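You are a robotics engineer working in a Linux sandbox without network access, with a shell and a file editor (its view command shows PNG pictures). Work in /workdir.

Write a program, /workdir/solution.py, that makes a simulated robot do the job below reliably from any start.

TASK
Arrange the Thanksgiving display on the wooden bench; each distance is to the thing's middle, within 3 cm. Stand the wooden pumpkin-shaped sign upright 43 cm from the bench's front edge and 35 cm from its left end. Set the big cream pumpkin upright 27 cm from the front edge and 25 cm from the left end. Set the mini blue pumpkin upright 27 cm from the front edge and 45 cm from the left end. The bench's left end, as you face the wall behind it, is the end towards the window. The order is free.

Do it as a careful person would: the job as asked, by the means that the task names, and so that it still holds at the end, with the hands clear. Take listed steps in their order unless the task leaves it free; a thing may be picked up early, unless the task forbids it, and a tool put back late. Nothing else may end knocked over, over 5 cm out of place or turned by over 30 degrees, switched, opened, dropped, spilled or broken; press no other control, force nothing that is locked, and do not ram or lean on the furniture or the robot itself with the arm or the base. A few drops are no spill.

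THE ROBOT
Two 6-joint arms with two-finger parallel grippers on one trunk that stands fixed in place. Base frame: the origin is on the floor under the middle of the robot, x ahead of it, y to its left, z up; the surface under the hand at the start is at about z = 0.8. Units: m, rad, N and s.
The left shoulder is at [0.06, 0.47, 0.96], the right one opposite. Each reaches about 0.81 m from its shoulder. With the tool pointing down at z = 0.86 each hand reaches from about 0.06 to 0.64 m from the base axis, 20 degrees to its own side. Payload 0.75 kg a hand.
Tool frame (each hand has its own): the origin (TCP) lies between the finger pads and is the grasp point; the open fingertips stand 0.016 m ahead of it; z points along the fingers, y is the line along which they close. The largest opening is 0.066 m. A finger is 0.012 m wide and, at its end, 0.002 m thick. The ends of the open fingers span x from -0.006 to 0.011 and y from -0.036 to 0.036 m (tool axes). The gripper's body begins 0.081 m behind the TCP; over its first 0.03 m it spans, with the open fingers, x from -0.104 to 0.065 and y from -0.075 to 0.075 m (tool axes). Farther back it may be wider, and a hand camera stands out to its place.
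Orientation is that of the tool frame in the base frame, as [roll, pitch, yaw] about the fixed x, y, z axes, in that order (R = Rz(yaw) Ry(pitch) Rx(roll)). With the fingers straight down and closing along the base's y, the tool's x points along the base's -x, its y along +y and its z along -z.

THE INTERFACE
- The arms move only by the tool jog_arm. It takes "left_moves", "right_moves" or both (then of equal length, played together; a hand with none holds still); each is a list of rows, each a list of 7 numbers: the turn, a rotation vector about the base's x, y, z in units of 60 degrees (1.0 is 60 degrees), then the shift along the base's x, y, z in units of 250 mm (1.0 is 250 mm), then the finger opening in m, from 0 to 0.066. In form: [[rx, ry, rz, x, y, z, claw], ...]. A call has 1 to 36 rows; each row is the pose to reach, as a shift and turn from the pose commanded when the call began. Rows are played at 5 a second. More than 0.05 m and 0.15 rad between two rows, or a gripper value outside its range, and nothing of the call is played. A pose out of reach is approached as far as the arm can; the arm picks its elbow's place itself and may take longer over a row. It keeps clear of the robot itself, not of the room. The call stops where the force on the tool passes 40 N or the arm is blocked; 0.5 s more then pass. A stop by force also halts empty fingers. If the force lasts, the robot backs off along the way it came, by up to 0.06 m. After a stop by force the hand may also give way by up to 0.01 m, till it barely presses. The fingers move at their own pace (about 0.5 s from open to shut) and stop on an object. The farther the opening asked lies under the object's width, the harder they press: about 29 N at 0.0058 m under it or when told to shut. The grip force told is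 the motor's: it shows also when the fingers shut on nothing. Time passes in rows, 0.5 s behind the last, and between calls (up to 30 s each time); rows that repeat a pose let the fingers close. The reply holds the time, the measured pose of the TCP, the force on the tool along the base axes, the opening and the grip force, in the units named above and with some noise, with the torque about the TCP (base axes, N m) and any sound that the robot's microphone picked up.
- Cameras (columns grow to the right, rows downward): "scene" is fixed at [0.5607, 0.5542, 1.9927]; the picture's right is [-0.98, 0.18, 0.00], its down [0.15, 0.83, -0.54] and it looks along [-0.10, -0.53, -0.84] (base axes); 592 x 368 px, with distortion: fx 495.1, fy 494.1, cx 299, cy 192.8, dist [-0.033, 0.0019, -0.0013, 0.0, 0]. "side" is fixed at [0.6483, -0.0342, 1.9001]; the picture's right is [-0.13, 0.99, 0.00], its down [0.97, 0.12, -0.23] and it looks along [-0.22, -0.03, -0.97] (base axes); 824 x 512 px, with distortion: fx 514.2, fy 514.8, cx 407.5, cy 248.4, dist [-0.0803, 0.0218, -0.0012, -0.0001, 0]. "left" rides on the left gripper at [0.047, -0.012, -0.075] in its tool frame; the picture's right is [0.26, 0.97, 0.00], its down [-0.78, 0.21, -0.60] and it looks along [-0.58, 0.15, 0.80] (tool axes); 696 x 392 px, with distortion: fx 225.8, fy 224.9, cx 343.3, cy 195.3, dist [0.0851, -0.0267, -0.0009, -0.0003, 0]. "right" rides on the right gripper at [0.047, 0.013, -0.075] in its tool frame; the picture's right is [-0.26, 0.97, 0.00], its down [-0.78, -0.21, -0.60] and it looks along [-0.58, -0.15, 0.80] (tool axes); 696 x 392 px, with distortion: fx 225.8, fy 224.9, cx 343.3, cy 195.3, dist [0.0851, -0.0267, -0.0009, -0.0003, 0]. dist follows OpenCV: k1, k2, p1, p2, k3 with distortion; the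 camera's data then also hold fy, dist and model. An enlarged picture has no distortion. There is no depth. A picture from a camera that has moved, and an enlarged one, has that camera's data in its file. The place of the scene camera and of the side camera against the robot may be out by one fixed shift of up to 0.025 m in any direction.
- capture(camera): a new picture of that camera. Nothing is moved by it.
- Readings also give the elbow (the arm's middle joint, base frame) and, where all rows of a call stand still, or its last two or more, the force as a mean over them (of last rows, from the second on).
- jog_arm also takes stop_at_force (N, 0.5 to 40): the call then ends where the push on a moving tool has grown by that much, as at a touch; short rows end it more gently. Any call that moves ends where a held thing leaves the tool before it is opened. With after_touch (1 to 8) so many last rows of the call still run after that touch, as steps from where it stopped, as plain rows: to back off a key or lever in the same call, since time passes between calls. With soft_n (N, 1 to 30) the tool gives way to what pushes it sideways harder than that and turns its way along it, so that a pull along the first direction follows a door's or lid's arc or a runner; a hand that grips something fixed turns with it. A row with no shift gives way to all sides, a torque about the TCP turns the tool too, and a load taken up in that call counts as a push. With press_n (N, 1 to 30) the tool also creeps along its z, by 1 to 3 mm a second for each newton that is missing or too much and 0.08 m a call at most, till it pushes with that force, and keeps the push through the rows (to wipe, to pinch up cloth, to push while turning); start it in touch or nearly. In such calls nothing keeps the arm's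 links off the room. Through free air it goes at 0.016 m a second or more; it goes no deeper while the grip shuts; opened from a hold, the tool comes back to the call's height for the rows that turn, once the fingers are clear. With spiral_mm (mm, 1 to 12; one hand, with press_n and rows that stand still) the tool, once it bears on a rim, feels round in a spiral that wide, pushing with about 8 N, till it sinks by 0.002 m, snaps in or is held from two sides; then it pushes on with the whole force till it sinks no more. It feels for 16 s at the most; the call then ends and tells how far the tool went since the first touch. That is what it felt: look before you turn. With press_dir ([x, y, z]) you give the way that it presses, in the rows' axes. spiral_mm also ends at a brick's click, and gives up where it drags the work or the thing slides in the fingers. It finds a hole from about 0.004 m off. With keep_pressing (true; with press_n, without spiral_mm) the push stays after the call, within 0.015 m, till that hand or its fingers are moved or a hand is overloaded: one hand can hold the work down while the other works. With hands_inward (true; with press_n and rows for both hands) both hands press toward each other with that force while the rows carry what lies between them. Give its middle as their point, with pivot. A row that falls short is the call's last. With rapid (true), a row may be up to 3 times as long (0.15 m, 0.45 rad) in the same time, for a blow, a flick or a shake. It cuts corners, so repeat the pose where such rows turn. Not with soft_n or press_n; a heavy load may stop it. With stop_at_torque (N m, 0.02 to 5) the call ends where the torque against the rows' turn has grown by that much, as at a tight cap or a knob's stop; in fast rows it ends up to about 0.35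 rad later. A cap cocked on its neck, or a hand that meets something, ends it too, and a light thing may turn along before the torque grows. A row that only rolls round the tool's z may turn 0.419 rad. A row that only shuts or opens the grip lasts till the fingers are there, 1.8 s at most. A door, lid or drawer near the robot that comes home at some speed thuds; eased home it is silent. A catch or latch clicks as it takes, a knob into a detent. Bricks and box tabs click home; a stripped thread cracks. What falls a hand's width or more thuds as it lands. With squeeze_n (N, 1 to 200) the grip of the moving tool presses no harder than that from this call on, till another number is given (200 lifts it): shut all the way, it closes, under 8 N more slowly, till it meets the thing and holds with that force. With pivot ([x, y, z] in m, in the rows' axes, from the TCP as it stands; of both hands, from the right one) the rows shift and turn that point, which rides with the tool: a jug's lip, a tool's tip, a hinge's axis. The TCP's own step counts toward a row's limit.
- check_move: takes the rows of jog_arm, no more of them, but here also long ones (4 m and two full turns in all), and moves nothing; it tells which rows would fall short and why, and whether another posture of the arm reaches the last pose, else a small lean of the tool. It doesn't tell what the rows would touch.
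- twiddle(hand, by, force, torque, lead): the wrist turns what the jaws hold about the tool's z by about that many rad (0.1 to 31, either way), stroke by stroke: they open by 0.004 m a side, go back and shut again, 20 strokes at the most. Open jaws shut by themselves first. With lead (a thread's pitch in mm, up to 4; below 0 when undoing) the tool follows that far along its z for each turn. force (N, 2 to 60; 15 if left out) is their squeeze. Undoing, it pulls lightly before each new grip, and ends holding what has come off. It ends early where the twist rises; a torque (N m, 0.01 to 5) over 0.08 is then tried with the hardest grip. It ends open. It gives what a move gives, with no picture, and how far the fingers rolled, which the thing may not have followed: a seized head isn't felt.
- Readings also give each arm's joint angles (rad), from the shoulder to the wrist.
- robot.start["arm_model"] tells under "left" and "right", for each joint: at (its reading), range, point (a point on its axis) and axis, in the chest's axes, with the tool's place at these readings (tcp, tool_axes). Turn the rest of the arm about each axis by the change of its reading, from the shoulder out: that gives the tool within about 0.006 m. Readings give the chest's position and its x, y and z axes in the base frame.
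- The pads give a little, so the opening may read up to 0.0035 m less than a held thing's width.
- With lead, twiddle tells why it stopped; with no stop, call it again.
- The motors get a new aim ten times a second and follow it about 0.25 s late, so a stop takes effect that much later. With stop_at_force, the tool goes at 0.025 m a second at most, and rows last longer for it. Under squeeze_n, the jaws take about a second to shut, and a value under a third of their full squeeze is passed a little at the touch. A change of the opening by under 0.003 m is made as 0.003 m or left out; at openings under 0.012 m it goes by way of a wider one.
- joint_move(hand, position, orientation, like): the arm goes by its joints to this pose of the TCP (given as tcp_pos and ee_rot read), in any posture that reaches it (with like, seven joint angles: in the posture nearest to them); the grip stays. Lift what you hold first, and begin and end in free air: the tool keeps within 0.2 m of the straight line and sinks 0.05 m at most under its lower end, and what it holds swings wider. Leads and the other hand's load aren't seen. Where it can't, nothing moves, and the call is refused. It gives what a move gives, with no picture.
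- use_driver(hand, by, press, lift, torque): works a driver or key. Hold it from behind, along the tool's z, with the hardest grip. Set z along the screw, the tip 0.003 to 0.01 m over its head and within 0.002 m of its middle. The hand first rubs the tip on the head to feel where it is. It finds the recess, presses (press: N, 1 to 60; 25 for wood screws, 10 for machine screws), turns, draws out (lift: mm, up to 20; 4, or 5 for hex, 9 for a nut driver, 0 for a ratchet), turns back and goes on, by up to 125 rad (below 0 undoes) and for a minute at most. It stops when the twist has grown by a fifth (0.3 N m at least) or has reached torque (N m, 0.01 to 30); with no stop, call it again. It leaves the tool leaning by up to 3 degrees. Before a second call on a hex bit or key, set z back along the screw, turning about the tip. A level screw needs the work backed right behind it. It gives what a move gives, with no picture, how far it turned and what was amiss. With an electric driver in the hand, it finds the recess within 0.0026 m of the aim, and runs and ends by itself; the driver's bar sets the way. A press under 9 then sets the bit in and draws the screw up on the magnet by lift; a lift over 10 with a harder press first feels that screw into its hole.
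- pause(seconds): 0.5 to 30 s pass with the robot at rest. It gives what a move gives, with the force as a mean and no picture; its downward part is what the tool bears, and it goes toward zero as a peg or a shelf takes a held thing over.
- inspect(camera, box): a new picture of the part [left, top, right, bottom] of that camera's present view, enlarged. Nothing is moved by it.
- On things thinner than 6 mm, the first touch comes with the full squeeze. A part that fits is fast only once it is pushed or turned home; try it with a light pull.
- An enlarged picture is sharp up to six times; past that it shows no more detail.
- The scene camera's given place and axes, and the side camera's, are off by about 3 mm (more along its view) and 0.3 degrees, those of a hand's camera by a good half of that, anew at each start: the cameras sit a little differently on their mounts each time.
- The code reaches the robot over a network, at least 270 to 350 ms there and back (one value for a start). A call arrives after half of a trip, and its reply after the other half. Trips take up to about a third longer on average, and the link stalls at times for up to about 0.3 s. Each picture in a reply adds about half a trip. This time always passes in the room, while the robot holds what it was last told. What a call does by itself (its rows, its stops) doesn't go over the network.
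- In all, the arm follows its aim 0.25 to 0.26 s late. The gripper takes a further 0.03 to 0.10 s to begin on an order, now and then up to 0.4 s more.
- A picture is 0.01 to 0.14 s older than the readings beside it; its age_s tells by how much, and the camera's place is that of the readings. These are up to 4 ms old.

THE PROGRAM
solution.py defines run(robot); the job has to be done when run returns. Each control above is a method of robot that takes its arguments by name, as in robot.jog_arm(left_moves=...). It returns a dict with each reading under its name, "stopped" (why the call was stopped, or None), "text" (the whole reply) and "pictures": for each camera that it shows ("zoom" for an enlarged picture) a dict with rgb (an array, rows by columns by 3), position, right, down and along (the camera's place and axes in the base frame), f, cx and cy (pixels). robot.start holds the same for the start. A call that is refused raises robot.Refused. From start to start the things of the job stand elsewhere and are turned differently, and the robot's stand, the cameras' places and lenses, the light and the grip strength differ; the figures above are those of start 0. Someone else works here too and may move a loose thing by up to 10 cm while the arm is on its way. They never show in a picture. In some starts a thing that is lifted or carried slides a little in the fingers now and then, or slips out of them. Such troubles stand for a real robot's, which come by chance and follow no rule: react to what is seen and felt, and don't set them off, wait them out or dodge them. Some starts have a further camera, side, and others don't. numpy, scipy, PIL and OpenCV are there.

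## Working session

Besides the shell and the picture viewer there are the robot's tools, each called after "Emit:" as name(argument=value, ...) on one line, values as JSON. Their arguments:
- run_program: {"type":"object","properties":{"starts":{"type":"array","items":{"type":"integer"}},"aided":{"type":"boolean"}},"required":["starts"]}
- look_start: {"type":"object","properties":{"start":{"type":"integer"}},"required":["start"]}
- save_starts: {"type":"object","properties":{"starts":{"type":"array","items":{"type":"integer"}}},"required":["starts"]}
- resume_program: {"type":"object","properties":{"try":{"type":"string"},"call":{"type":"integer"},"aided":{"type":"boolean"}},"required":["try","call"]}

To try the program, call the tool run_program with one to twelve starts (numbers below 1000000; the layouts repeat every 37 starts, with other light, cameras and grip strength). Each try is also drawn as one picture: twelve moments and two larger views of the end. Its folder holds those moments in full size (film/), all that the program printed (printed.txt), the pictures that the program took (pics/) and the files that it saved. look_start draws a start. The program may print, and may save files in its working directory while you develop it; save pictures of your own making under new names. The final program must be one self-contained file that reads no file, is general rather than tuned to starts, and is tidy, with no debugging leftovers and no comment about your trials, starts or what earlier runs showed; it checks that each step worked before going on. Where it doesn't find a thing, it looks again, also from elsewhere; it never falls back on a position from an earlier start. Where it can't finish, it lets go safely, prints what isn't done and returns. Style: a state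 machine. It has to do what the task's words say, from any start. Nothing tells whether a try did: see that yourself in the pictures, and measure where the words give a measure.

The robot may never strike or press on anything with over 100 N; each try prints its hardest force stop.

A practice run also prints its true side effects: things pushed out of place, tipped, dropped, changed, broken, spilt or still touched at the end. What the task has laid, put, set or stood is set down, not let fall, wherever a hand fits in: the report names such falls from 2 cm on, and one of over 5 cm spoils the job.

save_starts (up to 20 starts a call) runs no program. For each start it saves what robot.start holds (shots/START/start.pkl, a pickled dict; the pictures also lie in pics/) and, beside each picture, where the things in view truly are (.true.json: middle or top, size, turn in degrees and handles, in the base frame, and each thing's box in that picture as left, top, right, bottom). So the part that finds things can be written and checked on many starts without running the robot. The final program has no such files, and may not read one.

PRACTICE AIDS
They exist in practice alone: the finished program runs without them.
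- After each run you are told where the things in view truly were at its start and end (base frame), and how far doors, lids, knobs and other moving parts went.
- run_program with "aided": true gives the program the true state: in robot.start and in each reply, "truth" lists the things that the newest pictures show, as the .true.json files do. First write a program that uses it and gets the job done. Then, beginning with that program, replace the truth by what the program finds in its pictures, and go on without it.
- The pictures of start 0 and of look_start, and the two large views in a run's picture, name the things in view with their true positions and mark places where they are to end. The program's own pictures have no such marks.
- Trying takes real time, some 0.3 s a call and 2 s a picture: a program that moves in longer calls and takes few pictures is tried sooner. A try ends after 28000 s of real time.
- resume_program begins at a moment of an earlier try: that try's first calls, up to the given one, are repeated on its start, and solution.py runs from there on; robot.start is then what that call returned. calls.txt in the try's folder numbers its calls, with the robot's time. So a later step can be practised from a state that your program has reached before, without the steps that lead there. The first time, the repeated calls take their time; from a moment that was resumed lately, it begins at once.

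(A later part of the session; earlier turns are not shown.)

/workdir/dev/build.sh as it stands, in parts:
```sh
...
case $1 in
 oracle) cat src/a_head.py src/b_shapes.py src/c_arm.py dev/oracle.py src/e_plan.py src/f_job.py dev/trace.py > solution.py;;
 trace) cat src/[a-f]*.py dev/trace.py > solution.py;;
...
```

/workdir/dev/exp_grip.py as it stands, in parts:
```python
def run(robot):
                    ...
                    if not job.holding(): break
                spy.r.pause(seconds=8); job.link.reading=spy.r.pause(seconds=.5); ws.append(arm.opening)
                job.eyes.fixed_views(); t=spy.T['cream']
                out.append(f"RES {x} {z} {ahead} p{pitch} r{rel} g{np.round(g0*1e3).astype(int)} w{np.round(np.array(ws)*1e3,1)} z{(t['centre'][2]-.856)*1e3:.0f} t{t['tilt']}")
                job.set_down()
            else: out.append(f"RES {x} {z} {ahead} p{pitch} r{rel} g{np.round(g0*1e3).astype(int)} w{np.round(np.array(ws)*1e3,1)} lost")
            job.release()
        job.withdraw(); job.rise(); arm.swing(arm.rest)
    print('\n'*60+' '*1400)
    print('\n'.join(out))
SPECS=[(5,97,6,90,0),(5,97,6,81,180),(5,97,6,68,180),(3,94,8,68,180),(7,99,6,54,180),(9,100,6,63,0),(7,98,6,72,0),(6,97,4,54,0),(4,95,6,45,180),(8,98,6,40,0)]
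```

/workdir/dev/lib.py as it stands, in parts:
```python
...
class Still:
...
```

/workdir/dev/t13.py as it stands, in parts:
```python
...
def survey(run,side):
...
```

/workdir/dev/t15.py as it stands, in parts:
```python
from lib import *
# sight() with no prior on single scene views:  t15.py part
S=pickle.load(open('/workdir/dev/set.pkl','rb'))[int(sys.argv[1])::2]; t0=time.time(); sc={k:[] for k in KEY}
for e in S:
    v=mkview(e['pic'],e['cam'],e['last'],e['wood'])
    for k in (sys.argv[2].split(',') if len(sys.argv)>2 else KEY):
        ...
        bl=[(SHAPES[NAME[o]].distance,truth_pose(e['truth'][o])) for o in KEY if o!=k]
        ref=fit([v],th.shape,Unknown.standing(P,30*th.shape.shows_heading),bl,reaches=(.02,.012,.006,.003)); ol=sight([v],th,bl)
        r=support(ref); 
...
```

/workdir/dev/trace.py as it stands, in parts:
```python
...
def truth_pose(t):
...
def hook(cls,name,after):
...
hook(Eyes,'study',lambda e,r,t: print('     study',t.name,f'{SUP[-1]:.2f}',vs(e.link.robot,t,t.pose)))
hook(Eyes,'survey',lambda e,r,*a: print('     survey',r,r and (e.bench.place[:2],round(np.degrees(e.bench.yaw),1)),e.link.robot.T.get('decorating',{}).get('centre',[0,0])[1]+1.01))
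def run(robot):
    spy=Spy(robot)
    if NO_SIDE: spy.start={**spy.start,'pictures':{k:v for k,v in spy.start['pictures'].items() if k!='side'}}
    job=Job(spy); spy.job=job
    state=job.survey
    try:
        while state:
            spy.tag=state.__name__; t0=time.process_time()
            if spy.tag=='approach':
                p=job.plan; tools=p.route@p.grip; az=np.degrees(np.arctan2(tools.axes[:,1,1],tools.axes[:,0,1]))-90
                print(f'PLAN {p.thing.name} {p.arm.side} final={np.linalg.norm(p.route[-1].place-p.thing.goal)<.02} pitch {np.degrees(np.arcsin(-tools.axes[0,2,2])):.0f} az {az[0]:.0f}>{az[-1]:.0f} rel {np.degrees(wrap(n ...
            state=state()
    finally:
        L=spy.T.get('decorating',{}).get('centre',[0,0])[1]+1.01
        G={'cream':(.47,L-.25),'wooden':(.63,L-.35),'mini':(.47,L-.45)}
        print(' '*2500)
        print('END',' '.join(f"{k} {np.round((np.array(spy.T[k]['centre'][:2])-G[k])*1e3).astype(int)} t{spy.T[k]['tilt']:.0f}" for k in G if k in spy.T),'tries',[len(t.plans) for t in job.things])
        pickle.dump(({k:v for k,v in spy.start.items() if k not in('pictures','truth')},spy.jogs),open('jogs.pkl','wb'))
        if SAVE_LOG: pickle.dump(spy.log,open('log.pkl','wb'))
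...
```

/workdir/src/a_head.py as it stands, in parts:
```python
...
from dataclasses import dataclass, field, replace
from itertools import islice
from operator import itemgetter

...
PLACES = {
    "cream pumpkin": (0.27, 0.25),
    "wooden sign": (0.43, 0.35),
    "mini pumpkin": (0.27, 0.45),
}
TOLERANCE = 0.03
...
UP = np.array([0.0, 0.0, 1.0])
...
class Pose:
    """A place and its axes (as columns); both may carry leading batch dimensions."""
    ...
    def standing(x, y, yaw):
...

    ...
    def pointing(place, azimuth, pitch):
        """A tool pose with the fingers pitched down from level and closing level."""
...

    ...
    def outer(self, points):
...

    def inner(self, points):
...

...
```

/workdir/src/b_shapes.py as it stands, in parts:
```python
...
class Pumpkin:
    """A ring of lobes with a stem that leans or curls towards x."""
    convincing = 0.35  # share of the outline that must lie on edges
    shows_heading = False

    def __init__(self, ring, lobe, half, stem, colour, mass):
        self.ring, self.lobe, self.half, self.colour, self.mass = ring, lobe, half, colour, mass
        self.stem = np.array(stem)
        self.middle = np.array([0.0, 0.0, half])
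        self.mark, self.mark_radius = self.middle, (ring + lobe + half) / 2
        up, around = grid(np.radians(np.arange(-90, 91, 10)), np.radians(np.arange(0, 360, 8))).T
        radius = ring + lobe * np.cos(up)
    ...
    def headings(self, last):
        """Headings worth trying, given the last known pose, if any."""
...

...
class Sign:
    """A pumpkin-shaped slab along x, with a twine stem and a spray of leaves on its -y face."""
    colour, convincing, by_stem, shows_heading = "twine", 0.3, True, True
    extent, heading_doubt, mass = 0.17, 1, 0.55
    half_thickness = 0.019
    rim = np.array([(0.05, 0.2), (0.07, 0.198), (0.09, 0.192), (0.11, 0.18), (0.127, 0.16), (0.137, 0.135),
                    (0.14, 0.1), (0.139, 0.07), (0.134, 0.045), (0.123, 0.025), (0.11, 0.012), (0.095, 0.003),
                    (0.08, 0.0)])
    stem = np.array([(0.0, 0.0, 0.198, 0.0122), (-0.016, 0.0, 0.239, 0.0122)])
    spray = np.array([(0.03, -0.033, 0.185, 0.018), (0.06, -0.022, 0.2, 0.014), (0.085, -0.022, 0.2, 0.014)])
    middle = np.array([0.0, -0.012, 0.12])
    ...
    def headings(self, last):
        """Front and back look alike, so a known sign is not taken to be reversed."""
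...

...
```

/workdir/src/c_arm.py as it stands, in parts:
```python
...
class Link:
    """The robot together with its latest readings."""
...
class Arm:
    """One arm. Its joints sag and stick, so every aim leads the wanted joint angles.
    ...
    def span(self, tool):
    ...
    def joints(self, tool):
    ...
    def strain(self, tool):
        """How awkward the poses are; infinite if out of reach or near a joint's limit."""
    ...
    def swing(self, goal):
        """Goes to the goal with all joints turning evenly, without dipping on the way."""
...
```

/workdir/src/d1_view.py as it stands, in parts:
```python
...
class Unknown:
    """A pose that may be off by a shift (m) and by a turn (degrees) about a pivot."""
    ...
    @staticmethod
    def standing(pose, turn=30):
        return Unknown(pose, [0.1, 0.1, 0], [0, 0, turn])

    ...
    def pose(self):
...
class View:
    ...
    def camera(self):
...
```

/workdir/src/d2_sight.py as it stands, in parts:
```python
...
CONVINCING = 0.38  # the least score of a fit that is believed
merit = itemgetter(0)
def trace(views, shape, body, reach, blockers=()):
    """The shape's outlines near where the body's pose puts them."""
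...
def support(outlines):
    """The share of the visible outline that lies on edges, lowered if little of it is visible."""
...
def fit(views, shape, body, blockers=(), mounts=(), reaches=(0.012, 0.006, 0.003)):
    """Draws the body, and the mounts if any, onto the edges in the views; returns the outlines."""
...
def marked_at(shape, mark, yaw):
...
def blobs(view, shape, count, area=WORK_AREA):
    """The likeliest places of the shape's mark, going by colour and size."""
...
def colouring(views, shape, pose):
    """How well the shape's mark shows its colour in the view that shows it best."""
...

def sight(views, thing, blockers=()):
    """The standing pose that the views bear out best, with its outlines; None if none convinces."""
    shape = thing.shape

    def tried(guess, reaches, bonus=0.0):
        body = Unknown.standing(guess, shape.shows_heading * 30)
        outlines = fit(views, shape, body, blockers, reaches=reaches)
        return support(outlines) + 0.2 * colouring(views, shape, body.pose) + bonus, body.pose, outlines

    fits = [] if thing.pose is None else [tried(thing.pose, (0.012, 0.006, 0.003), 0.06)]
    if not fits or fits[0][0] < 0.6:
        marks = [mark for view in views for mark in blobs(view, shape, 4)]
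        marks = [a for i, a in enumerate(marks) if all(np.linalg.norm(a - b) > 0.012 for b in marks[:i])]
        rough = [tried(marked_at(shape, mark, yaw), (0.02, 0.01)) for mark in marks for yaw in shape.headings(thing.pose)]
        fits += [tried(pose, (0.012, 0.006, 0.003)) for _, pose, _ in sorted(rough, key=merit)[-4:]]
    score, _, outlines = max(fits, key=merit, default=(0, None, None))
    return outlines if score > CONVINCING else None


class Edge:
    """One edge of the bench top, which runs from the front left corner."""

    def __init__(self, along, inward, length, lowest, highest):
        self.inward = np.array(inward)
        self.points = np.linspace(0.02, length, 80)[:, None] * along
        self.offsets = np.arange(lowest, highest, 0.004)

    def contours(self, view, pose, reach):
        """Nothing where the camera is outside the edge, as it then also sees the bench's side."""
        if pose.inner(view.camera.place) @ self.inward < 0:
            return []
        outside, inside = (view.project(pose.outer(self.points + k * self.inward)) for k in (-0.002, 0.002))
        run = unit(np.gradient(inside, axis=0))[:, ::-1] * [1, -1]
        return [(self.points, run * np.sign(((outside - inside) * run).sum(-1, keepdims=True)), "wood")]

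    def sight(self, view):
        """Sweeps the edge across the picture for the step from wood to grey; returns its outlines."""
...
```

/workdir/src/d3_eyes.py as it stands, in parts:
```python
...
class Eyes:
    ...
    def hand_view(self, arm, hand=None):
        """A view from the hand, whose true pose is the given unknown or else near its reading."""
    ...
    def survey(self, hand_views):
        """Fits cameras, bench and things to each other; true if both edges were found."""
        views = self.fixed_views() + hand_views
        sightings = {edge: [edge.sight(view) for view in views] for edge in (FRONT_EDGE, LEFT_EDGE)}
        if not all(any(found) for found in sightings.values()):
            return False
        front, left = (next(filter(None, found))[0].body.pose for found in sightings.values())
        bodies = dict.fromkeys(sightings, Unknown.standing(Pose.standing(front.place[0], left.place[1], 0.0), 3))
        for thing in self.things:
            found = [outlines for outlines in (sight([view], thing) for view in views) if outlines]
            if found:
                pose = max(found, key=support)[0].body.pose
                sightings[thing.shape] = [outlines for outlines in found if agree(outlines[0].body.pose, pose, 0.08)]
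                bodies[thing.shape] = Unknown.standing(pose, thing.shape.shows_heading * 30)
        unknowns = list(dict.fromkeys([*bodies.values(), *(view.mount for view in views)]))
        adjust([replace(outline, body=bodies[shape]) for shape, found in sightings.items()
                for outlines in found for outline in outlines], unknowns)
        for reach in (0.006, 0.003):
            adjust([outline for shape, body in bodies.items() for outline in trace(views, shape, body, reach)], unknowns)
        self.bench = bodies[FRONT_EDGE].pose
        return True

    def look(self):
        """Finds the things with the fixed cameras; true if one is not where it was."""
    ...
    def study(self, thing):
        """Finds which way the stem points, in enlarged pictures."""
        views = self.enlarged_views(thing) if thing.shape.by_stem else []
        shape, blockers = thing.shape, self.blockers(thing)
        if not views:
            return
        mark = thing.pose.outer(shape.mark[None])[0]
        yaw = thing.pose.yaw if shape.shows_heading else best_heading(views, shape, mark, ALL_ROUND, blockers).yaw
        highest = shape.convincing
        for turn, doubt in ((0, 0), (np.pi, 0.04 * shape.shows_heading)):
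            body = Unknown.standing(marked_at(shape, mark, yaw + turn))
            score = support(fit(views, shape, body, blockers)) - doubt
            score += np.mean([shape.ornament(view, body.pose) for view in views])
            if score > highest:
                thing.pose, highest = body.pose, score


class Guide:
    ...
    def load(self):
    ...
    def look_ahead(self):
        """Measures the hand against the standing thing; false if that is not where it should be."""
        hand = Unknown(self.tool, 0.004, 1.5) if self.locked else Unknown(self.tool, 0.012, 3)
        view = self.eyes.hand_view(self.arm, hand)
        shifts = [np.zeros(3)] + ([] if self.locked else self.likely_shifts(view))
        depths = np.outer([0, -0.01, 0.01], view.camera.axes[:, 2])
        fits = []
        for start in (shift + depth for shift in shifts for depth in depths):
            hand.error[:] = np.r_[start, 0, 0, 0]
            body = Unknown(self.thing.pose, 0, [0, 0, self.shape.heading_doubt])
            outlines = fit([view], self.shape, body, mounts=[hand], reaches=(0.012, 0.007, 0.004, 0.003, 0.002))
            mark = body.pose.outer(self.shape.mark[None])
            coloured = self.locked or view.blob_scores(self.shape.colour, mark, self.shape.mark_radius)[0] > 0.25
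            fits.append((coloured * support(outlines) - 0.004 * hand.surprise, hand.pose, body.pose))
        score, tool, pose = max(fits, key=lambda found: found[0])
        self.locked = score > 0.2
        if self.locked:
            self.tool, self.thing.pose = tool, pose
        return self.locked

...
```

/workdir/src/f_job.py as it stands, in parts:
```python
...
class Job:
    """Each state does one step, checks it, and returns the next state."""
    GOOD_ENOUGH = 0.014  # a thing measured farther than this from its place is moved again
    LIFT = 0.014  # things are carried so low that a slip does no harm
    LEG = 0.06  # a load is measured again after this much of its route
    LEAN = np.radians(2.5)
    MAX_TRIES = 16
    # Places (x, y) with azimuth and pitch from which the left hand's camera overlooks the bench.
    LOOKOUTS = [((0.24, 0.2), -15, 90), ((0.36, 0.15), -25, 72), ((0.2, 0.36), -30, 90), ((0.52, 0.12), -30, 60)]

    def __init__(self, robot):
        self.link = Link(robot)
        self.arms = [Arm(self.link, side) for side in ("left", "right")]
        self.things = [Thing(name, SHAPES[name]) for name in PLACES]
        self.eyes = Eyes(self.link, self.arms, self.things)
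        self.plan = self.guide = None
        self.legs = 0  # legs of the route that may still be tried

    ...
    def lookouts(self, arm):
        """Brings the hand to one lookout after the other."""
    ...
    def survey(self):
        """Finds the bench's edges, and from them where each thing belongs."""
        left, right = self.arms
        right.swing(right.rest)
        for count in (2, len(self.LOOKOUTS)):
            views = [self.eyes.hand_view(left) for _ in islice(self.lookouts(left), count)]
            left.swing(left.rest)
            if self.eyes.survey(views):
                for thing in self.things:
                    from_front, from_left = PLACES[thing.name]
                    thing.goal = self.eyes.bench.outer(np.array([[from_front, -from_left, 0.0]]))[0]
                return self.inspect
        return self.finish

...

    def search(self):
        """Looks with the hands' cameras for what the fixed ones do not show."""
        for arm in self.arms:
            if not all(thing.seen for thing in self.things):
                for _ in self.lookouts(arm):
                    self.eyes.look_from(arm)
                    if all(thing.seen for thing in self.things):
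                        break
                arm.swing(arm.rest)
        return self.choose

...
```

```bash
cd /workdir && python3 - <<'E'
p='src/d2_sight.py'; s=open(p).read()
s=s.replace('''        if pose.inner(view.camera.place) @ self.inward < 0:''','''        if pose.inner(view.camera.place) @ (self.inward + 0.05 * UP) < 0:''')
a=s.index("def sight(views"); b=s.index("class Edge")
s=s[:a]+'''def sight(views, thing, blockers=()):
    """The standing pose that the views bear out best, with its outlines; None if none convinces."""
    shape = thing.shape

    def tried(guess, leeway=0.1, reaches=(0.012, 0.006, 0.003), bonus=0.0):
        body = Unknown.standing(guess, leeway, shape.shows_heading * 500 * leeway)
        outlines = fit(views, shape, body, blockers, reaches=reaches)
        return support(outlines) + 0.2 * colouring(views, shape, body.pose) + bonus, body.pose, outlines

    fits = [] if thing.pose is None else [tried(thing.pose, leeway=0.005, bonus=0.06)]
    if not fits or merit(fits[0]) < 0.6:
        marks = [mark for view in views for mark in blobs(view, shape, 4)]
        marks = [a for i, a in enumerate(marks) if all(np.linalg.norm(a - b) > 0.012 for b in marks[:i])]
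        rough = [tried(marked_at(shape, mark, yaw), reaches=(0.02, 0.01))
                 for mark in marks for yaw in shape.headings(thing.pose)]
        fits += [tried(pose) for _, pose, _ in sorted(rough, key=merit)[-4:]]
    score, _, outlines = max(fits, key=merit, default=(0, None, None))
    return outlines if score > CONVINCING else None


'''+s[b:]
open(p,'w').write(s)
p='src/d1_view.py'; s=open(p).read()
s=s.replace('''    def standing(pose, turn=30):
        return Unknown(pose, [0.1, 0.1, 0], [0, 0, turn])''','''    def standing(pose, shift=0.1, turn=30):
        return Unknown(pose, [shift, shift, 0], [0, 0, turn])''')
open(p,'w').write(s)
p='src/d3_eyes.py'; s=open(p).read()
s=s.replace("left.place[1], 0.0), 3))","left.place[1], 0.0), turn=3))").replace("Unknown.standing(pose, thing.shape.shows_heading * 30)","Unknown.standing(pose, turn=thing.shape.shows_heading * 30)")
s=s.replace("highest = shape.convincing","highest = 0.3")
s=s.replace("key=lambda found: found[0]","key=merit")
open(p,'w').write(s)
p='src/b_shapes.py'; s=open(p).read()
s=s.replace("    convincing = 0.35  # share of the outline that must lie on edges\n","")
s=s.replace('''colour, convincing, by_stem, shows_heading = "twine", 0.3, True, True''','''colour, by_stem, shows_heading = "twine", True, True''')
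open(p,'w').write(s)
p='src/f_job.py'; s=open(p).read()
s=s.replace('''    LOOKOUTS = [((0.24, 0.2), -15, 90), ((0.36, 0.15), -25, 72), ((0.2, 0.36), -30, 90), ((0.52, 0.12), -30, 60)]
''','''    LOOKOUTS = [((0.24, 0.2), -15, 90), ((0.33, 0.16), -75, 90), ((0.32, 0.13), -15, 90), ((0.36, 0.15), -25, 72),
                ((0.46, 0.26), -15, 85)]
''')
s=s.replace('''        self.legs = 0  # legs''','''        self.surveys = 0
        self.legs = 0  # legs''')
a=s.index("        left, right = self.arms\n"); b=s.index("    def search")
s=s[:a]+'''        self.surveys += 1
        self.arms[1].swing(self.arms[1].rest)
        views = []
        for arm in self.arms:
            views += [self.eyes.hand_view(arm) for _ in self.lookouts(arm)]
            arm.swing(arm.rest)
            if self.eyes.survey(views):
                break
        if self.eyes.bench is None:
            return self.finish
        for thing in self.things:
            from_front, from_left = PLACES[thing.name]
            thing.goal = self.eyes.bench.outer(np.array([[from_front, -from_left, 0.0]]))[0]
        return self.inspect

    def inspect(self):
        """Measures all things with both hands out of the way."""
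        self.eyes.look()
        if self.surveys == 1 and any(thing.seen and thing.miss < TOLERANCE for thing in self.things):
            return self.survey  # a thing that stands near the left end ties that edge closely to the cameras
        return self.choose if all(thing.seen for thing in self.things) else self.search

'''+s[b:]
open(p,'w').write(s)
p='src/a_head.py'; s=open(p).read()
s=s.replace("from itertools import islice\n",""); open(p,'w').write(s)
p='dev/t15.py'; s=open(p).read(); s=s.replace("Unknown.standing(P,30*","Unknown.standing(P,.1,30*"); open(p,'w').write(s)
p='dev/trace.py'; s=open(p).read()
s=s.replace("""hook(Eyes,'survey',lambda e,r,*a: print('     survey',r,r and (e.bench.place[:2],round(np.degrees(e.bench.yaw),1)),e.link.robot.T.get('decorating',{}).get('centre',[0,0])[1]+1.01))""",
"""def surveyed(e,r,*a):
    T=e.link.robot.T; L=T.get('decorating',{}).get('centre',[0,0])[1]+1.01; o=''
    for t in e.things:
        ol=r and sight(e.views.values(),t); k=t.name.split()[0]
        if ol and k in T: o+=f" {k[0]}{np.round((e.bench.inner(ol[0].body.pose.place)[:2]-truth_pose(T[k]).place[:2]+[.2,L])*1e3).astype(int)}"
    print('     survey',r,r and f'{e.bench.place[:2]} {np.degrees(e.bench.yaw):.1f}',f'L{L:.2f} errs',o)
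hook(Eyes,'survey',surveyed)""")
s=s.replace("print(' '*2500)","print('\\n'*2500)")
open(p,'w').write(s)
E
cd dev; python3 t13.py n 022_start3007 022_start3004 022_start3016 022_start3010 022_start3019; cd ..; python3 - <<'E'
import sys; sys.path.insert(0,'/workdir/dev')
from lib import *
s,T=load(0); a=Arm(Link(Still(s)),'left')
for (x,y),az,p in Job.LOOKOUTS:
    t=Pose.pointing(np.array([x,y,1.12]),az,p); print(a.span(t),a.joints(t),a.strain(t))
E
dev/build.sh trace
```

```text
start3007 L0.37 s:0.00,0.80 l:0.63,0.74 l:0.00,0.72 yaw -0.2 err [-1 -1] [2 2] [ 0 -1]
start3004 L0.32 s:0.85,0.00 l:0.00,0.80 l:0.00,0.67 yaw -0.4 err [ 1 12] [ 4 16] [ 3 12]
start3016 L0.32 s:0.77,0.00 l:0.00,0.72 l:0.00,0.61 yaw -0.7 err [ 0 10] [ 3 10] [2 8]
start3010 L0.37 s:0.52,0.00 l:0.69,0.69 l:0.00,0.72 yaw -0.2 err [2 5] [4 6] [3 5]
start3019 L0.37 s:0.76,0.00 l:0.69,0.75 l:0.00,0.70 yaw -0.8 err [2 6] [5 6] [3 4]
mean [2.1 6.4] sd [1.3 4.6] max [ 3.4 12.4]
0.4847019909181311 [-1.  -1.5  1.3  0.   1.8 -0.7] 0.0016027452170134723
0.5464595318960042 [-0.9 -1.2  0.9 -0.   1.8  0.5] 1.1724286656336274
0.5593031557214746 [-0.9 -1.1  0.8  0.   1.9 -0.7] 2.181861166161336
0.5182324035440239 [-0.9 -1.3  1.1  0.1  1.5 -0.4] 0.18743003213366377
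0.5639921126211829 [-0.5 -1.1  0.7  0.   1.8 -0.2] 2.677517474100457
1507 solution.py
```

```bash
cd /workdir; ls; ls src dev keep; wc -l src/*.py; ls runs 2>/dev/null | tail -5
```

```text
__pycache__
dev
keep
mont.py
pics
runs
shots
solution.py
src
start0
tab.py
dev:
build.sh
camerr.py
col.py
col2.py
dist.py
dist2.py
e1.py
e2.py
e3.py
e4.py
exp_grip.py
fing.py
fitshape.py
fitstem.py
geo.py
kin.py
lagfit.py
lib.py
mkset.py
mot.py
oracle.py
plantest.py
probe.py
rect.py
replay.py
sag.py
sag2.py
sag3.py
set.pkl
shape.pkl
sheet.py
stops.py
sum.py
sysid.py
t1.py
t10.py
t11.py
t12.py
t13.py
t14.py
t15.py
t2.py
t3.py
t4.py
t5.py
t6.py
t7.py
t8.py
t9.py
trace.py
v.sh

keep:
src_v1
v1.py

src:
a_head.py
b_shapes.py
c_arm.py
d1_view.py
d2_sight.py
d3_eyes.py
e_plan.py
f_job.py
  133 src/a_head.py
  159 src/b_shapes.py
  195 src/c_arm.py
  233 src/d1_view.py
  118 src/d2_sight.py
  206 src/d3_eyes.py
  149 src/e_plan.py
  228 src/f_job.py
 1421 total
022_start3010
022_start3013
022_start3016
022_start3019
022_start3022
```

```bash
cd /workdir; cat src/a_head.py src/b_shapes.py src/c_arm.py
```

```text
"""Arranges the Thanksgiving display: a wooden sign and two pumpkins on the bench.

The bench's edges and the three things are found by fitting their outlines in the
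pictures. Each thing is then picked up under the hand camera's guidance, carried low
over the bench, set down by feel and measured again. A thing that one arm cannot bring
all the way is set down in between for the other arm. `Job` is the state machine.
"""
from dataclasses import dataclass, field, replace
from operator import itemgetter

import cv2
import numpy as np
from scipy.spatial.transform import Rotation, Slerp

# Where each thing's middle belongs: metres from the bench's front edge and its left end.
PLACES = {
    "cream pumpkin": (0.27, 0.25),
    "wooden sign": (0.43, 0.35),
    "mini pumpkin": (0.27, 0.45),
}
TOLERANCE = 0.03
TOP = 0.8  # height of the bench top
CLEAR_HEIGHT = 1.1  # a hand this high passes over everything in the working area
OPEN = 0.066  # largest opening of the fingers
UP = np.array([0.0, 0.0, 1.0])


# ---------------------------------------------------------------------------- geometry

def unit(v):
    return v / np.maximum(np.linalg.norm(v, axis=-1, keepdims=True), 1e-12)


def wrap(angle):
    return (angle + np.pi) % (2 * np.pi) - np.pi


def ramp(value, low, high):
    return np.clip((value - low) / (high - low), 0, 1)


def turned(vector):
    return Rotation.from_rotvec(vector).as_matrix()


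def aimed(azimuth, dip):
    """Axes whose x points to the azimuth and dips below level, and whose y stays level."""
    a, d = np.broadcast_arrays(azimuth, dip)
    x = np.stack([np.cos(a) * np.cos(d), np.sin(a) * np.cos(d), -np.sin(d)], -1)
    y = np.stack([-np.sin(a), np.cos(a), 0 * a], -1)
    return np.stack([x, y, np.cross(x, y)], -1)


def grid(*axes):
    return np.stack(np.meshgrid(*axes, indexing="ij"), -1).reshape(-1, len(axes))


@dataclass
class Pose:
    """A place and its axes (as columns); both may carry leading batch dimensions."""
    place: np.ndarray
    axes: np.ndarray

    @staticmethod
    def standing(x, y, yaw):
        x, y, yaw = np.broadcast_arrays(x, y, yaw)
        return Pose(np.stack([x, y, np.full(x.shape, TOP)], -1), aimed(yaw, 0.0))

    @staticmethod
    def pointing(place, azimuth, pitch):
        """A tool pose with the fingers pitched down from level and closing level."""
        axes = aimed(np.radians(azimuth), np.radians(pitch + 90))
        return Pose(place + 0 * axes[..., 0], axes)

    def __getitem__(self, index):
        return Pose(self.place[index], self.axes[index])

    def __matmul__(self, other):
        return Pose(self.place + (self.axes @ other.place[..., None])[..., 0], self.axes @ other.axes)

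    def inverse(self):
        axes = np.swapaxes(self.axes, -1, -2)
        return Pose(-(axes @ self.place[..., None])[..., 0], axes)

    def outer(self, points):
        return self.place[..., None, :] + points @ np.swapaxes(self.axes, -1, -2)

    def inner(self, points):
        return (points - self.place) @ self.axes

    def shifted(self, shift):
        return Pose(self.place + shift, self.axes)

    def backed(self, distance):
        return self.shifted(-distance * self.axes[..., 2])

    def upright(self):
        """Standing on the bench, at the same spot and with the same heading."""
        return Pose.standing(self.place[0], self.place[1], self.yaw)

    def towards(self, other, count):
        """Evenly spaced poses from this one to the other."""
        t = np.linspace(0, 1, count)
        ends = Rotation.from_matrix(np.array([self.axes, other.axes]))
        return Pose(self.place + t[:, None] * (other.place - self.place), Slerp([0, 1], ends)(t).as_matrix())

    @property
    def yaw(self):
        return np.arctan2(self.axes[..., 1, 0], self.axes[..., 0, 0])

    @property
    def tilt(self):
        return np.arccos(np.clip(self.axes[..., 2, 2], -1, 1))


def tube(nodes):
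    """Points on circles around a chain of (x, y, z, radius) nodes."""
    nodes = np.array(nodes)
    along = unit(np.gradient(nodes[:, :3], axis=0))
    first = unit(np.cross(along, [0.1, 1.0, 0.0]))
    second = np.cross(along, first)
    angle = np.linspace(0, 2 * np.pi, 24, endpoint=False)[:, None, None]
    return (nodes[:, :3] + nodes[:, 3:] * (np.cos(angle) * first + np.sin(angle) * second)).reshape(-1, 3)


def distance_to_balls(points, balls):
    return (np.linalg.norm(points[..., None, :] - balls[:, :3], axis=-1) - balls[:, 3]).min(-1)


def rounded_box(a, b, radius):
    """Signed distance to a rounded rectangle, given the excess over its core on both axes."""
    return np.hypot(np.maximum(a, 0), np.maximum(b, 0)) + np.minimum(np.maximum(a, b), 0) - radius


# ------------------------------------------------------------------------------ shapes
# Each shape has its origin under its middle. Its contours name the picture channel that
# is higher inside of them than outside.

@dataclass
class Grips:
    """The ways to take a thing, in its own axes, and how the fingers work on it."""
    tools: Pose
    costs: np.ndarray
    wide: float  # opening on the way in
    tight: float  # opening asked for when holding
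    held: tuple  # range of openings that show it is between the fingers


class Pumpkin:
    """A ring of lobes with a stem that leans or curls towards x."""
    shows_heading = False

    def __init__(self, ring, lobe, half, stem, colour, mass):
        self.ring, self.lobe, self.half, self.colour, self.mass = ring, lobe, half, colour, mass
        self.stem = np.array(stem)
        self.middle = np.array([0.0, 0.0, half])
        self.mark, self.mark_radius = self.middle, (ring + lobe + half) / 2
        up, around = grid(np.radians(np.arange(-90, 91, 10)), np.radians(np.arange(0, 360, 8))).T
        radius = ring + lobe * np.cos(up)
        body = np.c_[radius * np.cos(around), radius * np.sin(around), half * (1 + np.sin(up))]
        self.skin = body[::11]
        self.body, self.extent = body, 1.5 * (ring + lobe)
        self.by_stem = 2 * (ring + lobe) > OPEN
        self.heading_doubt = 2 * self.by_stem
        self.grips = self.stem_grips() if self.by_stem else self.body_grips()

    def body_grips(self):
        azimuth, pitch = grid(np.arange(0, 360, 10), np.arange(45, 91, 9)).T
        tools = Pose.pointing(self.middle + 0.004 * UP, azimuth, pitch)
        return Grips(tools, ((pitch - 72) / 25) ** 2, OPEN, 0.04, (0.046, 0.063))

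    def stem_grips(self):
        """The fingers close across the stem's curl, above its tapered foot."""
        side, skew, pitch = grid([0, 180], np.arange(-30, 31, 10), np.arange(45, 91, 9)).T
        tools = Pose.pointing(np.array([0.0075, 0.0, 0.099]), side + skew, pitch).backed(0.006)
        costs = ((pitch - 66) / 25) ** 2 + (skew / 22) ** 2 + 0.4 * (side == 0)
        return Grips(tools, costs, 0.044, 0.0, (0.004, 0.024))

    def body_distance(self, points):
        core = self.ring + self.lobe - self.half
        return rounded_box(np.hypot(points[..., 0], points[..., 1]) - core,
                           np.abs(points[..., 2] - self.half), self.half)

    def distance(self, points):
        return np.minimum(self.body_distance(points), distance_to_balls(points, self.stem))

    def headings(self, last):
        """Headings worth trying, given the last known pose, if any."""
        return [last.yaw if last else 0.0]

    def ornament(self, view, pose):
        return 0.0

    def contours(self, view, pose, reach):
        """The outlines to look for, as (points, outward picture directions, channel)."""
        found = [(*contour(view, pose, self.body, 60), self.colour + " edge")]
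        if self.by_stem and view.scale(pose.place) > 1000 and reach < 0.005:
            points, outward = flanks(view, pose, self.stem, 16)
            front = unhidden(view, pose.outer(points), [(self.body_distance, pose)], 0)
            found.append((points[front], outward[front], "dark edge"))
        return found


class Sign:
    """A pumpkin-shaped slab along x, with a twine stem and a spray of leaves on its -y face."""
    colour, by_stem, shows_heading = "twine", True, True
    extent, heading_doubt, mass = 0.17, 1, 0.55
    half_thickness = 0.019
    rim = np.array([(0.05, 0.2), (0.07, 0.198), (0.09, 0.192), (0.11, 0.18), (0.127, 0.16), (0.137, 0.135),
                    (0.14, 0.1), (0.139, 0.07), (0.134, 0.045), (0.123, 0.025), (0.11, 0.012), (0.095, 0.003),
                    (0.08, 0.0)])
    stem = np.array([(0.0, 0.0, 0.198, 0.0122), (-0.016, 0.0, 0.239, 0.0122)])
    spray = np.array([(0.03, -0.033, 0.185, 0.018), (0.06, -0.022, 0.2, 0.014), (0.085, -0.022, 0.2, 0.014)])
    middle = np.array([0.0, -0.012, 0.12])
    mark, mark_radius = stem[:, :3].mean(0), 0.016

    def __init__(self):
        rim = np.vstack([self.rim, self.rim * [-1, 1]])
        faces = [np.insert(rim, 1, side * self.half_thickness, axis=1) for side in (-1, 1)]
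        self.skin = np.vstack(faces + [face * [0.5, 1, 1] for face in faces] + [self.spray[:, :3] - [0, 0.012, 0]])
        self.faces, self.twine = faces, tube(self.stem)
        self.grips = self.stem_grips()

    def stem_grips(self):
        """The fingers close square to the leaning stem, so that they do not tip the sign."""
        side, skew, pitch = grid([0, 180], np.arange(-65, 66, 10), np.arange(20, 81, 6)).T
        foot, tip = self.stem[:, :3]
        level = Pose.pointing(foot + 0.6 * (tip - foot), side + skew, pitch)
        z = level.axes[..., 2]
        y = unit(np.cross(tip - foot, z))
        roll = np.arccos(np.clip((y * level.axes[..., 1]).sum(-1), -1, 1))
        tools = Pose(level.place, np.stack([np.cross(y, z), y, z], -1))
        costs = ((pitch - 40) / 25) ** 2 + (roll / 0.4) ** 4
        return Grips(tools[roll < 0.5], costs[roll < 0.5], 0.056, 0.0, (0.014, 0.032))

    def body_distance(self, points):
        profile = rounded_box(np.abs(points[..., 0]) - 0.075, np.abs(points[..., 2] - 0.1) - 0.035, 0.065)
        return rounded_box(profile, np.abs(points[..., 1]) - self.half_thickness, 0)

    def distance(self, points):
        return np.minimum(self.body_distance(points), distance_to_balls(points, np.vstack([self.stem, self.spray])))

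    def headings(self, last):
        """Front and back look alike, so a known sign is not taken to be reversed."""
        return last.yaw + np.radians(np.arange(-80, 81, 20)) if last else np.radians(np.arange(0, 360, 20))

    def ornament(self, view, pose):
        """How well the blue leaf shows where it belongs, which tells front from back."""
        return view.blob_scores("blue", pose.outer(self.spray[1:, :3]), 0.012).max()

    def contours(self, view, pose, reach):
        """The outlines to look for, as (points, outward picture directions, channel)."""
        facing = unit(pose.inner(view.camera.place - 0.1 * UP))[1]
        found = [(*contour(view, pose, self.twine, 40), "twine edge")]
        slab = [(*contour(view, pose, np.vstack(self.faces), 90), "any edge")]
        if abs(facing) > 0.4:
            slab.append((*contour(view, pose, self.faces[int(facing > 0)], 70), "dark edge"))
        for points, outward, channel in slab:
            bare = distance_to_balls(points, np.vstack([self.stem, self.spray])) > 0.012
            if abs(facing) < 0.4:  # seen this flat, lettering and shadow run into the face's edges
                bare &= np.sign(facing) * points[:, 1] < 0.9 * self.half_thickness
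            found.append((points[bare], outward[bare], channel))
        return found


SHAPES = {
    "cream pumpkin": Pumpkin(0.025, 0.0365, 0.043, colour="cream", mass=0.28, stem=[
        (0.0, 0.0, 0.079, 0.0095), (0.005, 0.0, 0.096, 0.006), (0.014, -0.001, 0.104, 0.0043),
        (0.025, -0.001, 0.107, 0.0035), (0.033, 0.001, 0.102, 0.0027)]),
    "wooden sign": Sign(),
    "mini pumpkin": Pumpkin(0.011, 0.0175, 0.0235, colour="blue", mass=0.05, stem=[
        (0.0, 0.0, 0.043, 0.005), (0.004, 0.0, 0.057, 0.0035)]),
}


@dataclass
class Thing:
    name: str
    shape: object
    pose: Pose = None  # where it was last seen standing
    seen: bool = False
    goal: np.ndarray = None
    plans: list = field(default_factory=list)  # all that were begun for it

    @property
    def miss(self):
        """How far its middle is from where it belongs."""
        return np.linalg.norm(self.pose.outer(self.shape.middle[None])[0, :2] - self.goal[:2])

    def at_goal(self, yaw):
        centred = Pose.standing(self.goal[0], self.goal[1], yaw)
        return centred.shifted(-centred.axes @ (self.shape.middle * [1, 1, 0]))


# -------------------------------------------------------------------------------- arms

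class Link:
    """The robot together with its latest readings."""

    def __init__(self, robot):
        self.robot = robot
        self.reading = robot.start

    def jog(self, side, rows):
        """Plays the rows; false if they were refused."""
        try:
            self.reading = self.robot.jog_arm(**{side + "_moves": rows.tolist()})
        except self.robot.Refused:
            return False
        return True

    def picture(self, camera):
        return self.robot.capture(camera=camera)["pictures"][camera]

    def enlargement(self, camera, box):
        return self.robot.inspect(camera=camera, box=[int(value) for value in box])["pictures"]["zoom"]


# Balls (x, y, z, radius) that fill the gripper's body and its camera, in the tool's axes.
GRIPPER = np.array([(0.0, -0.05, -0.105, 0.03), (0.0, 0.0, -0.105, 0.03), (0.0, 0.05, -0.105, 0.03),
                    (-0.04, 0.0, -0.11, 0.03), (-0.078, 0.0, -0.108, 0.036), (0.05, 0.0, -0.085, 0.02),
                    (0.0, 0.0, -0.15, 0.045), (0.0, 0.0, -0.2, 0.045)])


def hand_balls(opening):
    """Balls that fill the fingers and the gripper."""
    finger = [(0.002, 0.002, 0.011, 0.006), (0.002, 0.005, -0.002, 0.009), (0.001, 0.01, -0.02, 0.014),
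              (0.002, 0.017, -0.045, 0.021), (0.002, 0.02, -0.07, 0.024)]
    return np.vstack([[(x, side * (opening / 2 + y), z, r) for x, y, z, r in finger for side in (-1, 1)], GRIPPER])


class Arm:
    """One arm. Its joints sag and stick, so every aim leads the wanted joint angles.

    Angles here are geometric: azimuth, upper arm dip, elbow bend, then roll, pitch, roll.
    """
    UPPER, FORE, HAND = 0.306, 0.3, 0.2
    FRICTION = np.array([0.003, 0.0185, 0.007, 0.0033, 0.0037, 0.0035])  # lag of each joint, rad
    SAG = 0.04  # rad at the shoulder for each metre of reach
    LOAD_SAG, LOAD_FRICTION = 0.055, 0.7  # sag, and share of friction, that each kilogram adds
    TO_WRIST = np.array([[0.0, 0.0, -1.0], [0.0, 1.0, 0.0], [1.0, 0.0, 0.0]])

    def __init__(self, link, side):
        self.link, self.side = link, side
        self.outward = 1 if side == "left" else -1
        self.shoulder = np.array(link.reading["chest position"]) + [0.06, 0.47 * self.outward, 0.0]
        self.rest = Pose.pointing(np.array([0.3, 0.56 * self.outward, CLEAR_HEIGHT]), 0, 90)
        self.claw = OPEN
        self.load = 0.0  # kg in the hand
        self.sag = self.SAG  # the sag that the present aim allows for

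    @property
    def tool(self):
        reading = self.link.reading
        return Pose(np.array(reading[self.side + "_tcp_pos"]),
                    Rotation.from_euler("xyz", reading[self.side + "_ee_rot"]).as_matrix())

    @property
    def opening(self):
        return self.link.reading[self.side + "_grip_width"]

    def wrist(self, tool):
        return tool.backed(self.HAND).place - self.shoulder

    def span(self, tool):
        return np.linalg.norm(self.wrist(tool), axis=-1)

    def joints(self, tool):
        wrist, span = self.wrist(tool), self.span(tool)
        upper, fore = self.UPPER, self.FORE
        azimuth = np.arctan2(wrist[..., 1], wrist[..., 0])
        dip = -np.arcsin(wrist[..., 2] / span)
        dip -= np.arccos(np.clip((upper ** 2 + span ** 2 - fore ** 2) / (2 * upper * span), -1, 1))
        bend = np.arccos(np.clip((span ** 2 - upper ** 2 - fore ** 2) / (2 * upper * fore), -1, 1))
        m = np.swapaxes(aimed(azimuth, dip + bend), -1, -2) @ tool.axes @ self.TO_WRIST
        return np.stack([azimuth, dip, bend, np.arctan2(m[..., 1, 0], -m[..., 2, 0]),
                         np.arccos(np.clip(m[..., 0, 0], -1, 1)), np.arctan2(m[..., 0, 1], m[..., 0, 2])], -1)

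    def elbow(self, joints):
        return self.shoulder + self.UPPER * aimed(joints[..., 0], joints[..., 1])[..., 0]

    def tool_at(self, joints):
        fore = aimed(joints[..., 0], joints[..., 1] + joints[..., 2])
        hand = fore @ Rotation.from_euler("XYX", joints[..., 3:]).as_matrix()
        return Pose(self.elbow(joints) + self.FORE * fore[..., 0] + self.HAND * hand[..., 0], hand @ self.TO_WRIST.T)

    def strain(self, tool):
        """How awkward the poses are; infinite if out of reach or near a joint's limit."""
        q, span = self.joints(tool), self.span(tool)
        roll = np.maximum(np.abs(q[..., 3]) + 1.0, np.abs(q[..., 5]))
        fine = (span > 0.22) & (span < 0.585) & (q[..., 1] < -0.18) & (roll < 2.9)
        fine &= (q[..., 4] > 0.2) & (q[..., 4] < 2.12)
        cost = 6 * ramp(span, 0.47, 0.585) ** 4 + 8 * ramp(span, 0.565, 0.585) ** 2 + 0.1 * q[..., 3] ** 2
        cost += 2 * ramp(-q[..., 4], -0.5, -0.2) ** 2 + ramp(q[..., 4], 1.9, 2.12) + ramp(roll, 2.2, 2.9)
        return np.where(fine, cost, np.inf)

    def balls(self, tool, opening=OPEN):
        """Centres and radii of balls that fill the hand and the forearm."""
        hand = hand_balls(opening)
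        elbow = self.elbow(self.joints(tool))[..., None, :]
        wrist = tool.backed(self.HAND).place[..., None, :]
        forearm = wrist + np.linspace(0.2, 1, 5)[:, None] * (elbow - wrist)
        return np.concatenate([tool.outer(hand[:, :3]), forearm], -2), np.r_[hand[:, 3], [0.04] * 5]

    def jog(self, rows):
        """True if the rows were played to their end. A stop resets the aim to where the hand is."""
        taken = self.link.jog(self.side, rows)
        if taken and self.link.reading["stopped"]:
            self.sag = 0.0
            return False
        return taken

    def reach(self, tool):
        return np.linalg.norm((tool.place - self.shoulder)[..., :2], axis=-1)

    def follow(self, path, speed):
        """Moves smoothly along dense poses that begin at the present one; true if it got through."""
        q = np.unwrap(self.joints(path), axis=0)
        turns = Rotation.from_matrix(path.axes[1:] @ np.swapaxes(path.axes[:-1], 1, 2)).magnitude()
        length = max(np.linalg.norm(np.diff(path.place, axis=0), axis=1).sum(), 0.3 * turns.sum())
        t = np.r_[0, np.linspace(0, 1, max(3, int(1.5 * length / (0.2 * speed)) + 2)), 1, 1, 1]
        index = np.round((3 * t ** 2 - 2 * t ** 3) * (len(q) - 1)).astype(int)

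        # The first aim is the present one. The last one gives up the lead, so that the joints rest unstrained.
        lead = np.clip(np.gradient(q, axis=0)[index] * len(q) / 0.003, -1, 1)
        lead[[0, -1]] = 0
        sag = np.interp(np.arange(len(t)), [0, 4], [self.sag, self.SAG + self.LOAD_SAG * self.load])
        q = q[index] + self.FRICTION * (1 + self.LOAD_FRICTION * self.load) * lead
        q[:, 1] -= sag * self.reach(path)[index]
        aims = self.tool_at(q)
        for part in np.array_split(np.arange(1, len(t)), len(t) // 36 + 1):
            origin = aims[part[0] - 1]
            turn = Rotation.from_matrix(aims.axes[part] @ origin.axes.T).as_rotvec() / np.radians(60)
            if not self.jog(np.c_[turn, (aims.place[part] - origin.place) / 0.25, np.full(len(part), self.claw)]):
                return False
            self.sag = sag[-1]
        return True

    def line(self, goal, speed):
        return self.follow(self.tool.towards(goal, 200), speed)

    def join(self, path, speed):
        """Follows a path that begins near the present pose, easing onto it on the way."""
        tool, start = self.tool, path[0]
        fade = np.linspace(1, 0, len(path.place))[:, None] ** 2
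        twist = Rotation.from_matrix(tool.axes @ start.axes.T).as_rotvec()
        return self.follow(Pose(path.place + fade * (tool.place - start.place), turned(fade * twist) @ path.axes), speed)

    def retreat(self, goal, speed):
        """Goes straight to a goal in the clear, and on again if friction was taken for a collision."""
        return any(self.line(goal, speed) for _ in range(3))

    def settle(self, goal, speed):
        """Goes straight to the goal and takes out what the joints fall short."""
        for _ in range(3):
            if not self.line(goal, speed):
                return False
            if np.linalg.norm(self.tool.place - goal.place) < 0.0025:
                break
        return True

    def swing(self, goal):
        """Goes to the goal with all joints turning evenly, without dipping on the way."""
        path = self.tool_at(np.linspace(self.joints(self.tool), self.joints(goal), 200))
        height = path.place[:, 2]
        path.place[:, 2] = np.maximum(height, np.linspace(height[0], height[-1], len(height)))
        return self.follow(path, 0.16)

    def above(self, tool):
        """The tool raised clear of everything on the bench, and drawn in to stay within easy reach."""
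        tool = tool.shifted(np.maximum(CLEAR_HEIGHT - tool.place[..., 2:], 0) * UP)
        wrist = self.wrist(tool)
        level = wrist * [1, 1, 0]
        excess = np.linalg.norm(level, axis=-1) - np.sqrt(np.maximum(0.53 ** 2 - wrist[..., 2] ** 2, 0))
        return tool.shifted(-np.maximum(excess, 0)[..., None] * unit(level))

    def unload(self, short):
        """Hands the load over to the bench, which has kept the hand this far above its aim."""
        rise = short - (self.sag - self.SAG) * self.reach(self.tool) ** 2
        self.load, self.sag = 0.0, self.SAG
        return self.jog(np.array([[0, 0, 0, 0, 0, share * rise / 0.25, self.claw] for share in (0.3, 0.7, 1)]))

    def grip(self, claw, seconds=0.8):
        rows = np.zeros((round(5 * seconds) + 3, 7))
        rows[:, 6] = np.r_[np.linspace(self.opening, claw, len(rows) - 2)[1:], claw, claw, claw].clip(0, OPEN)
        self.claw = claw
        return self.jog(rows)
```

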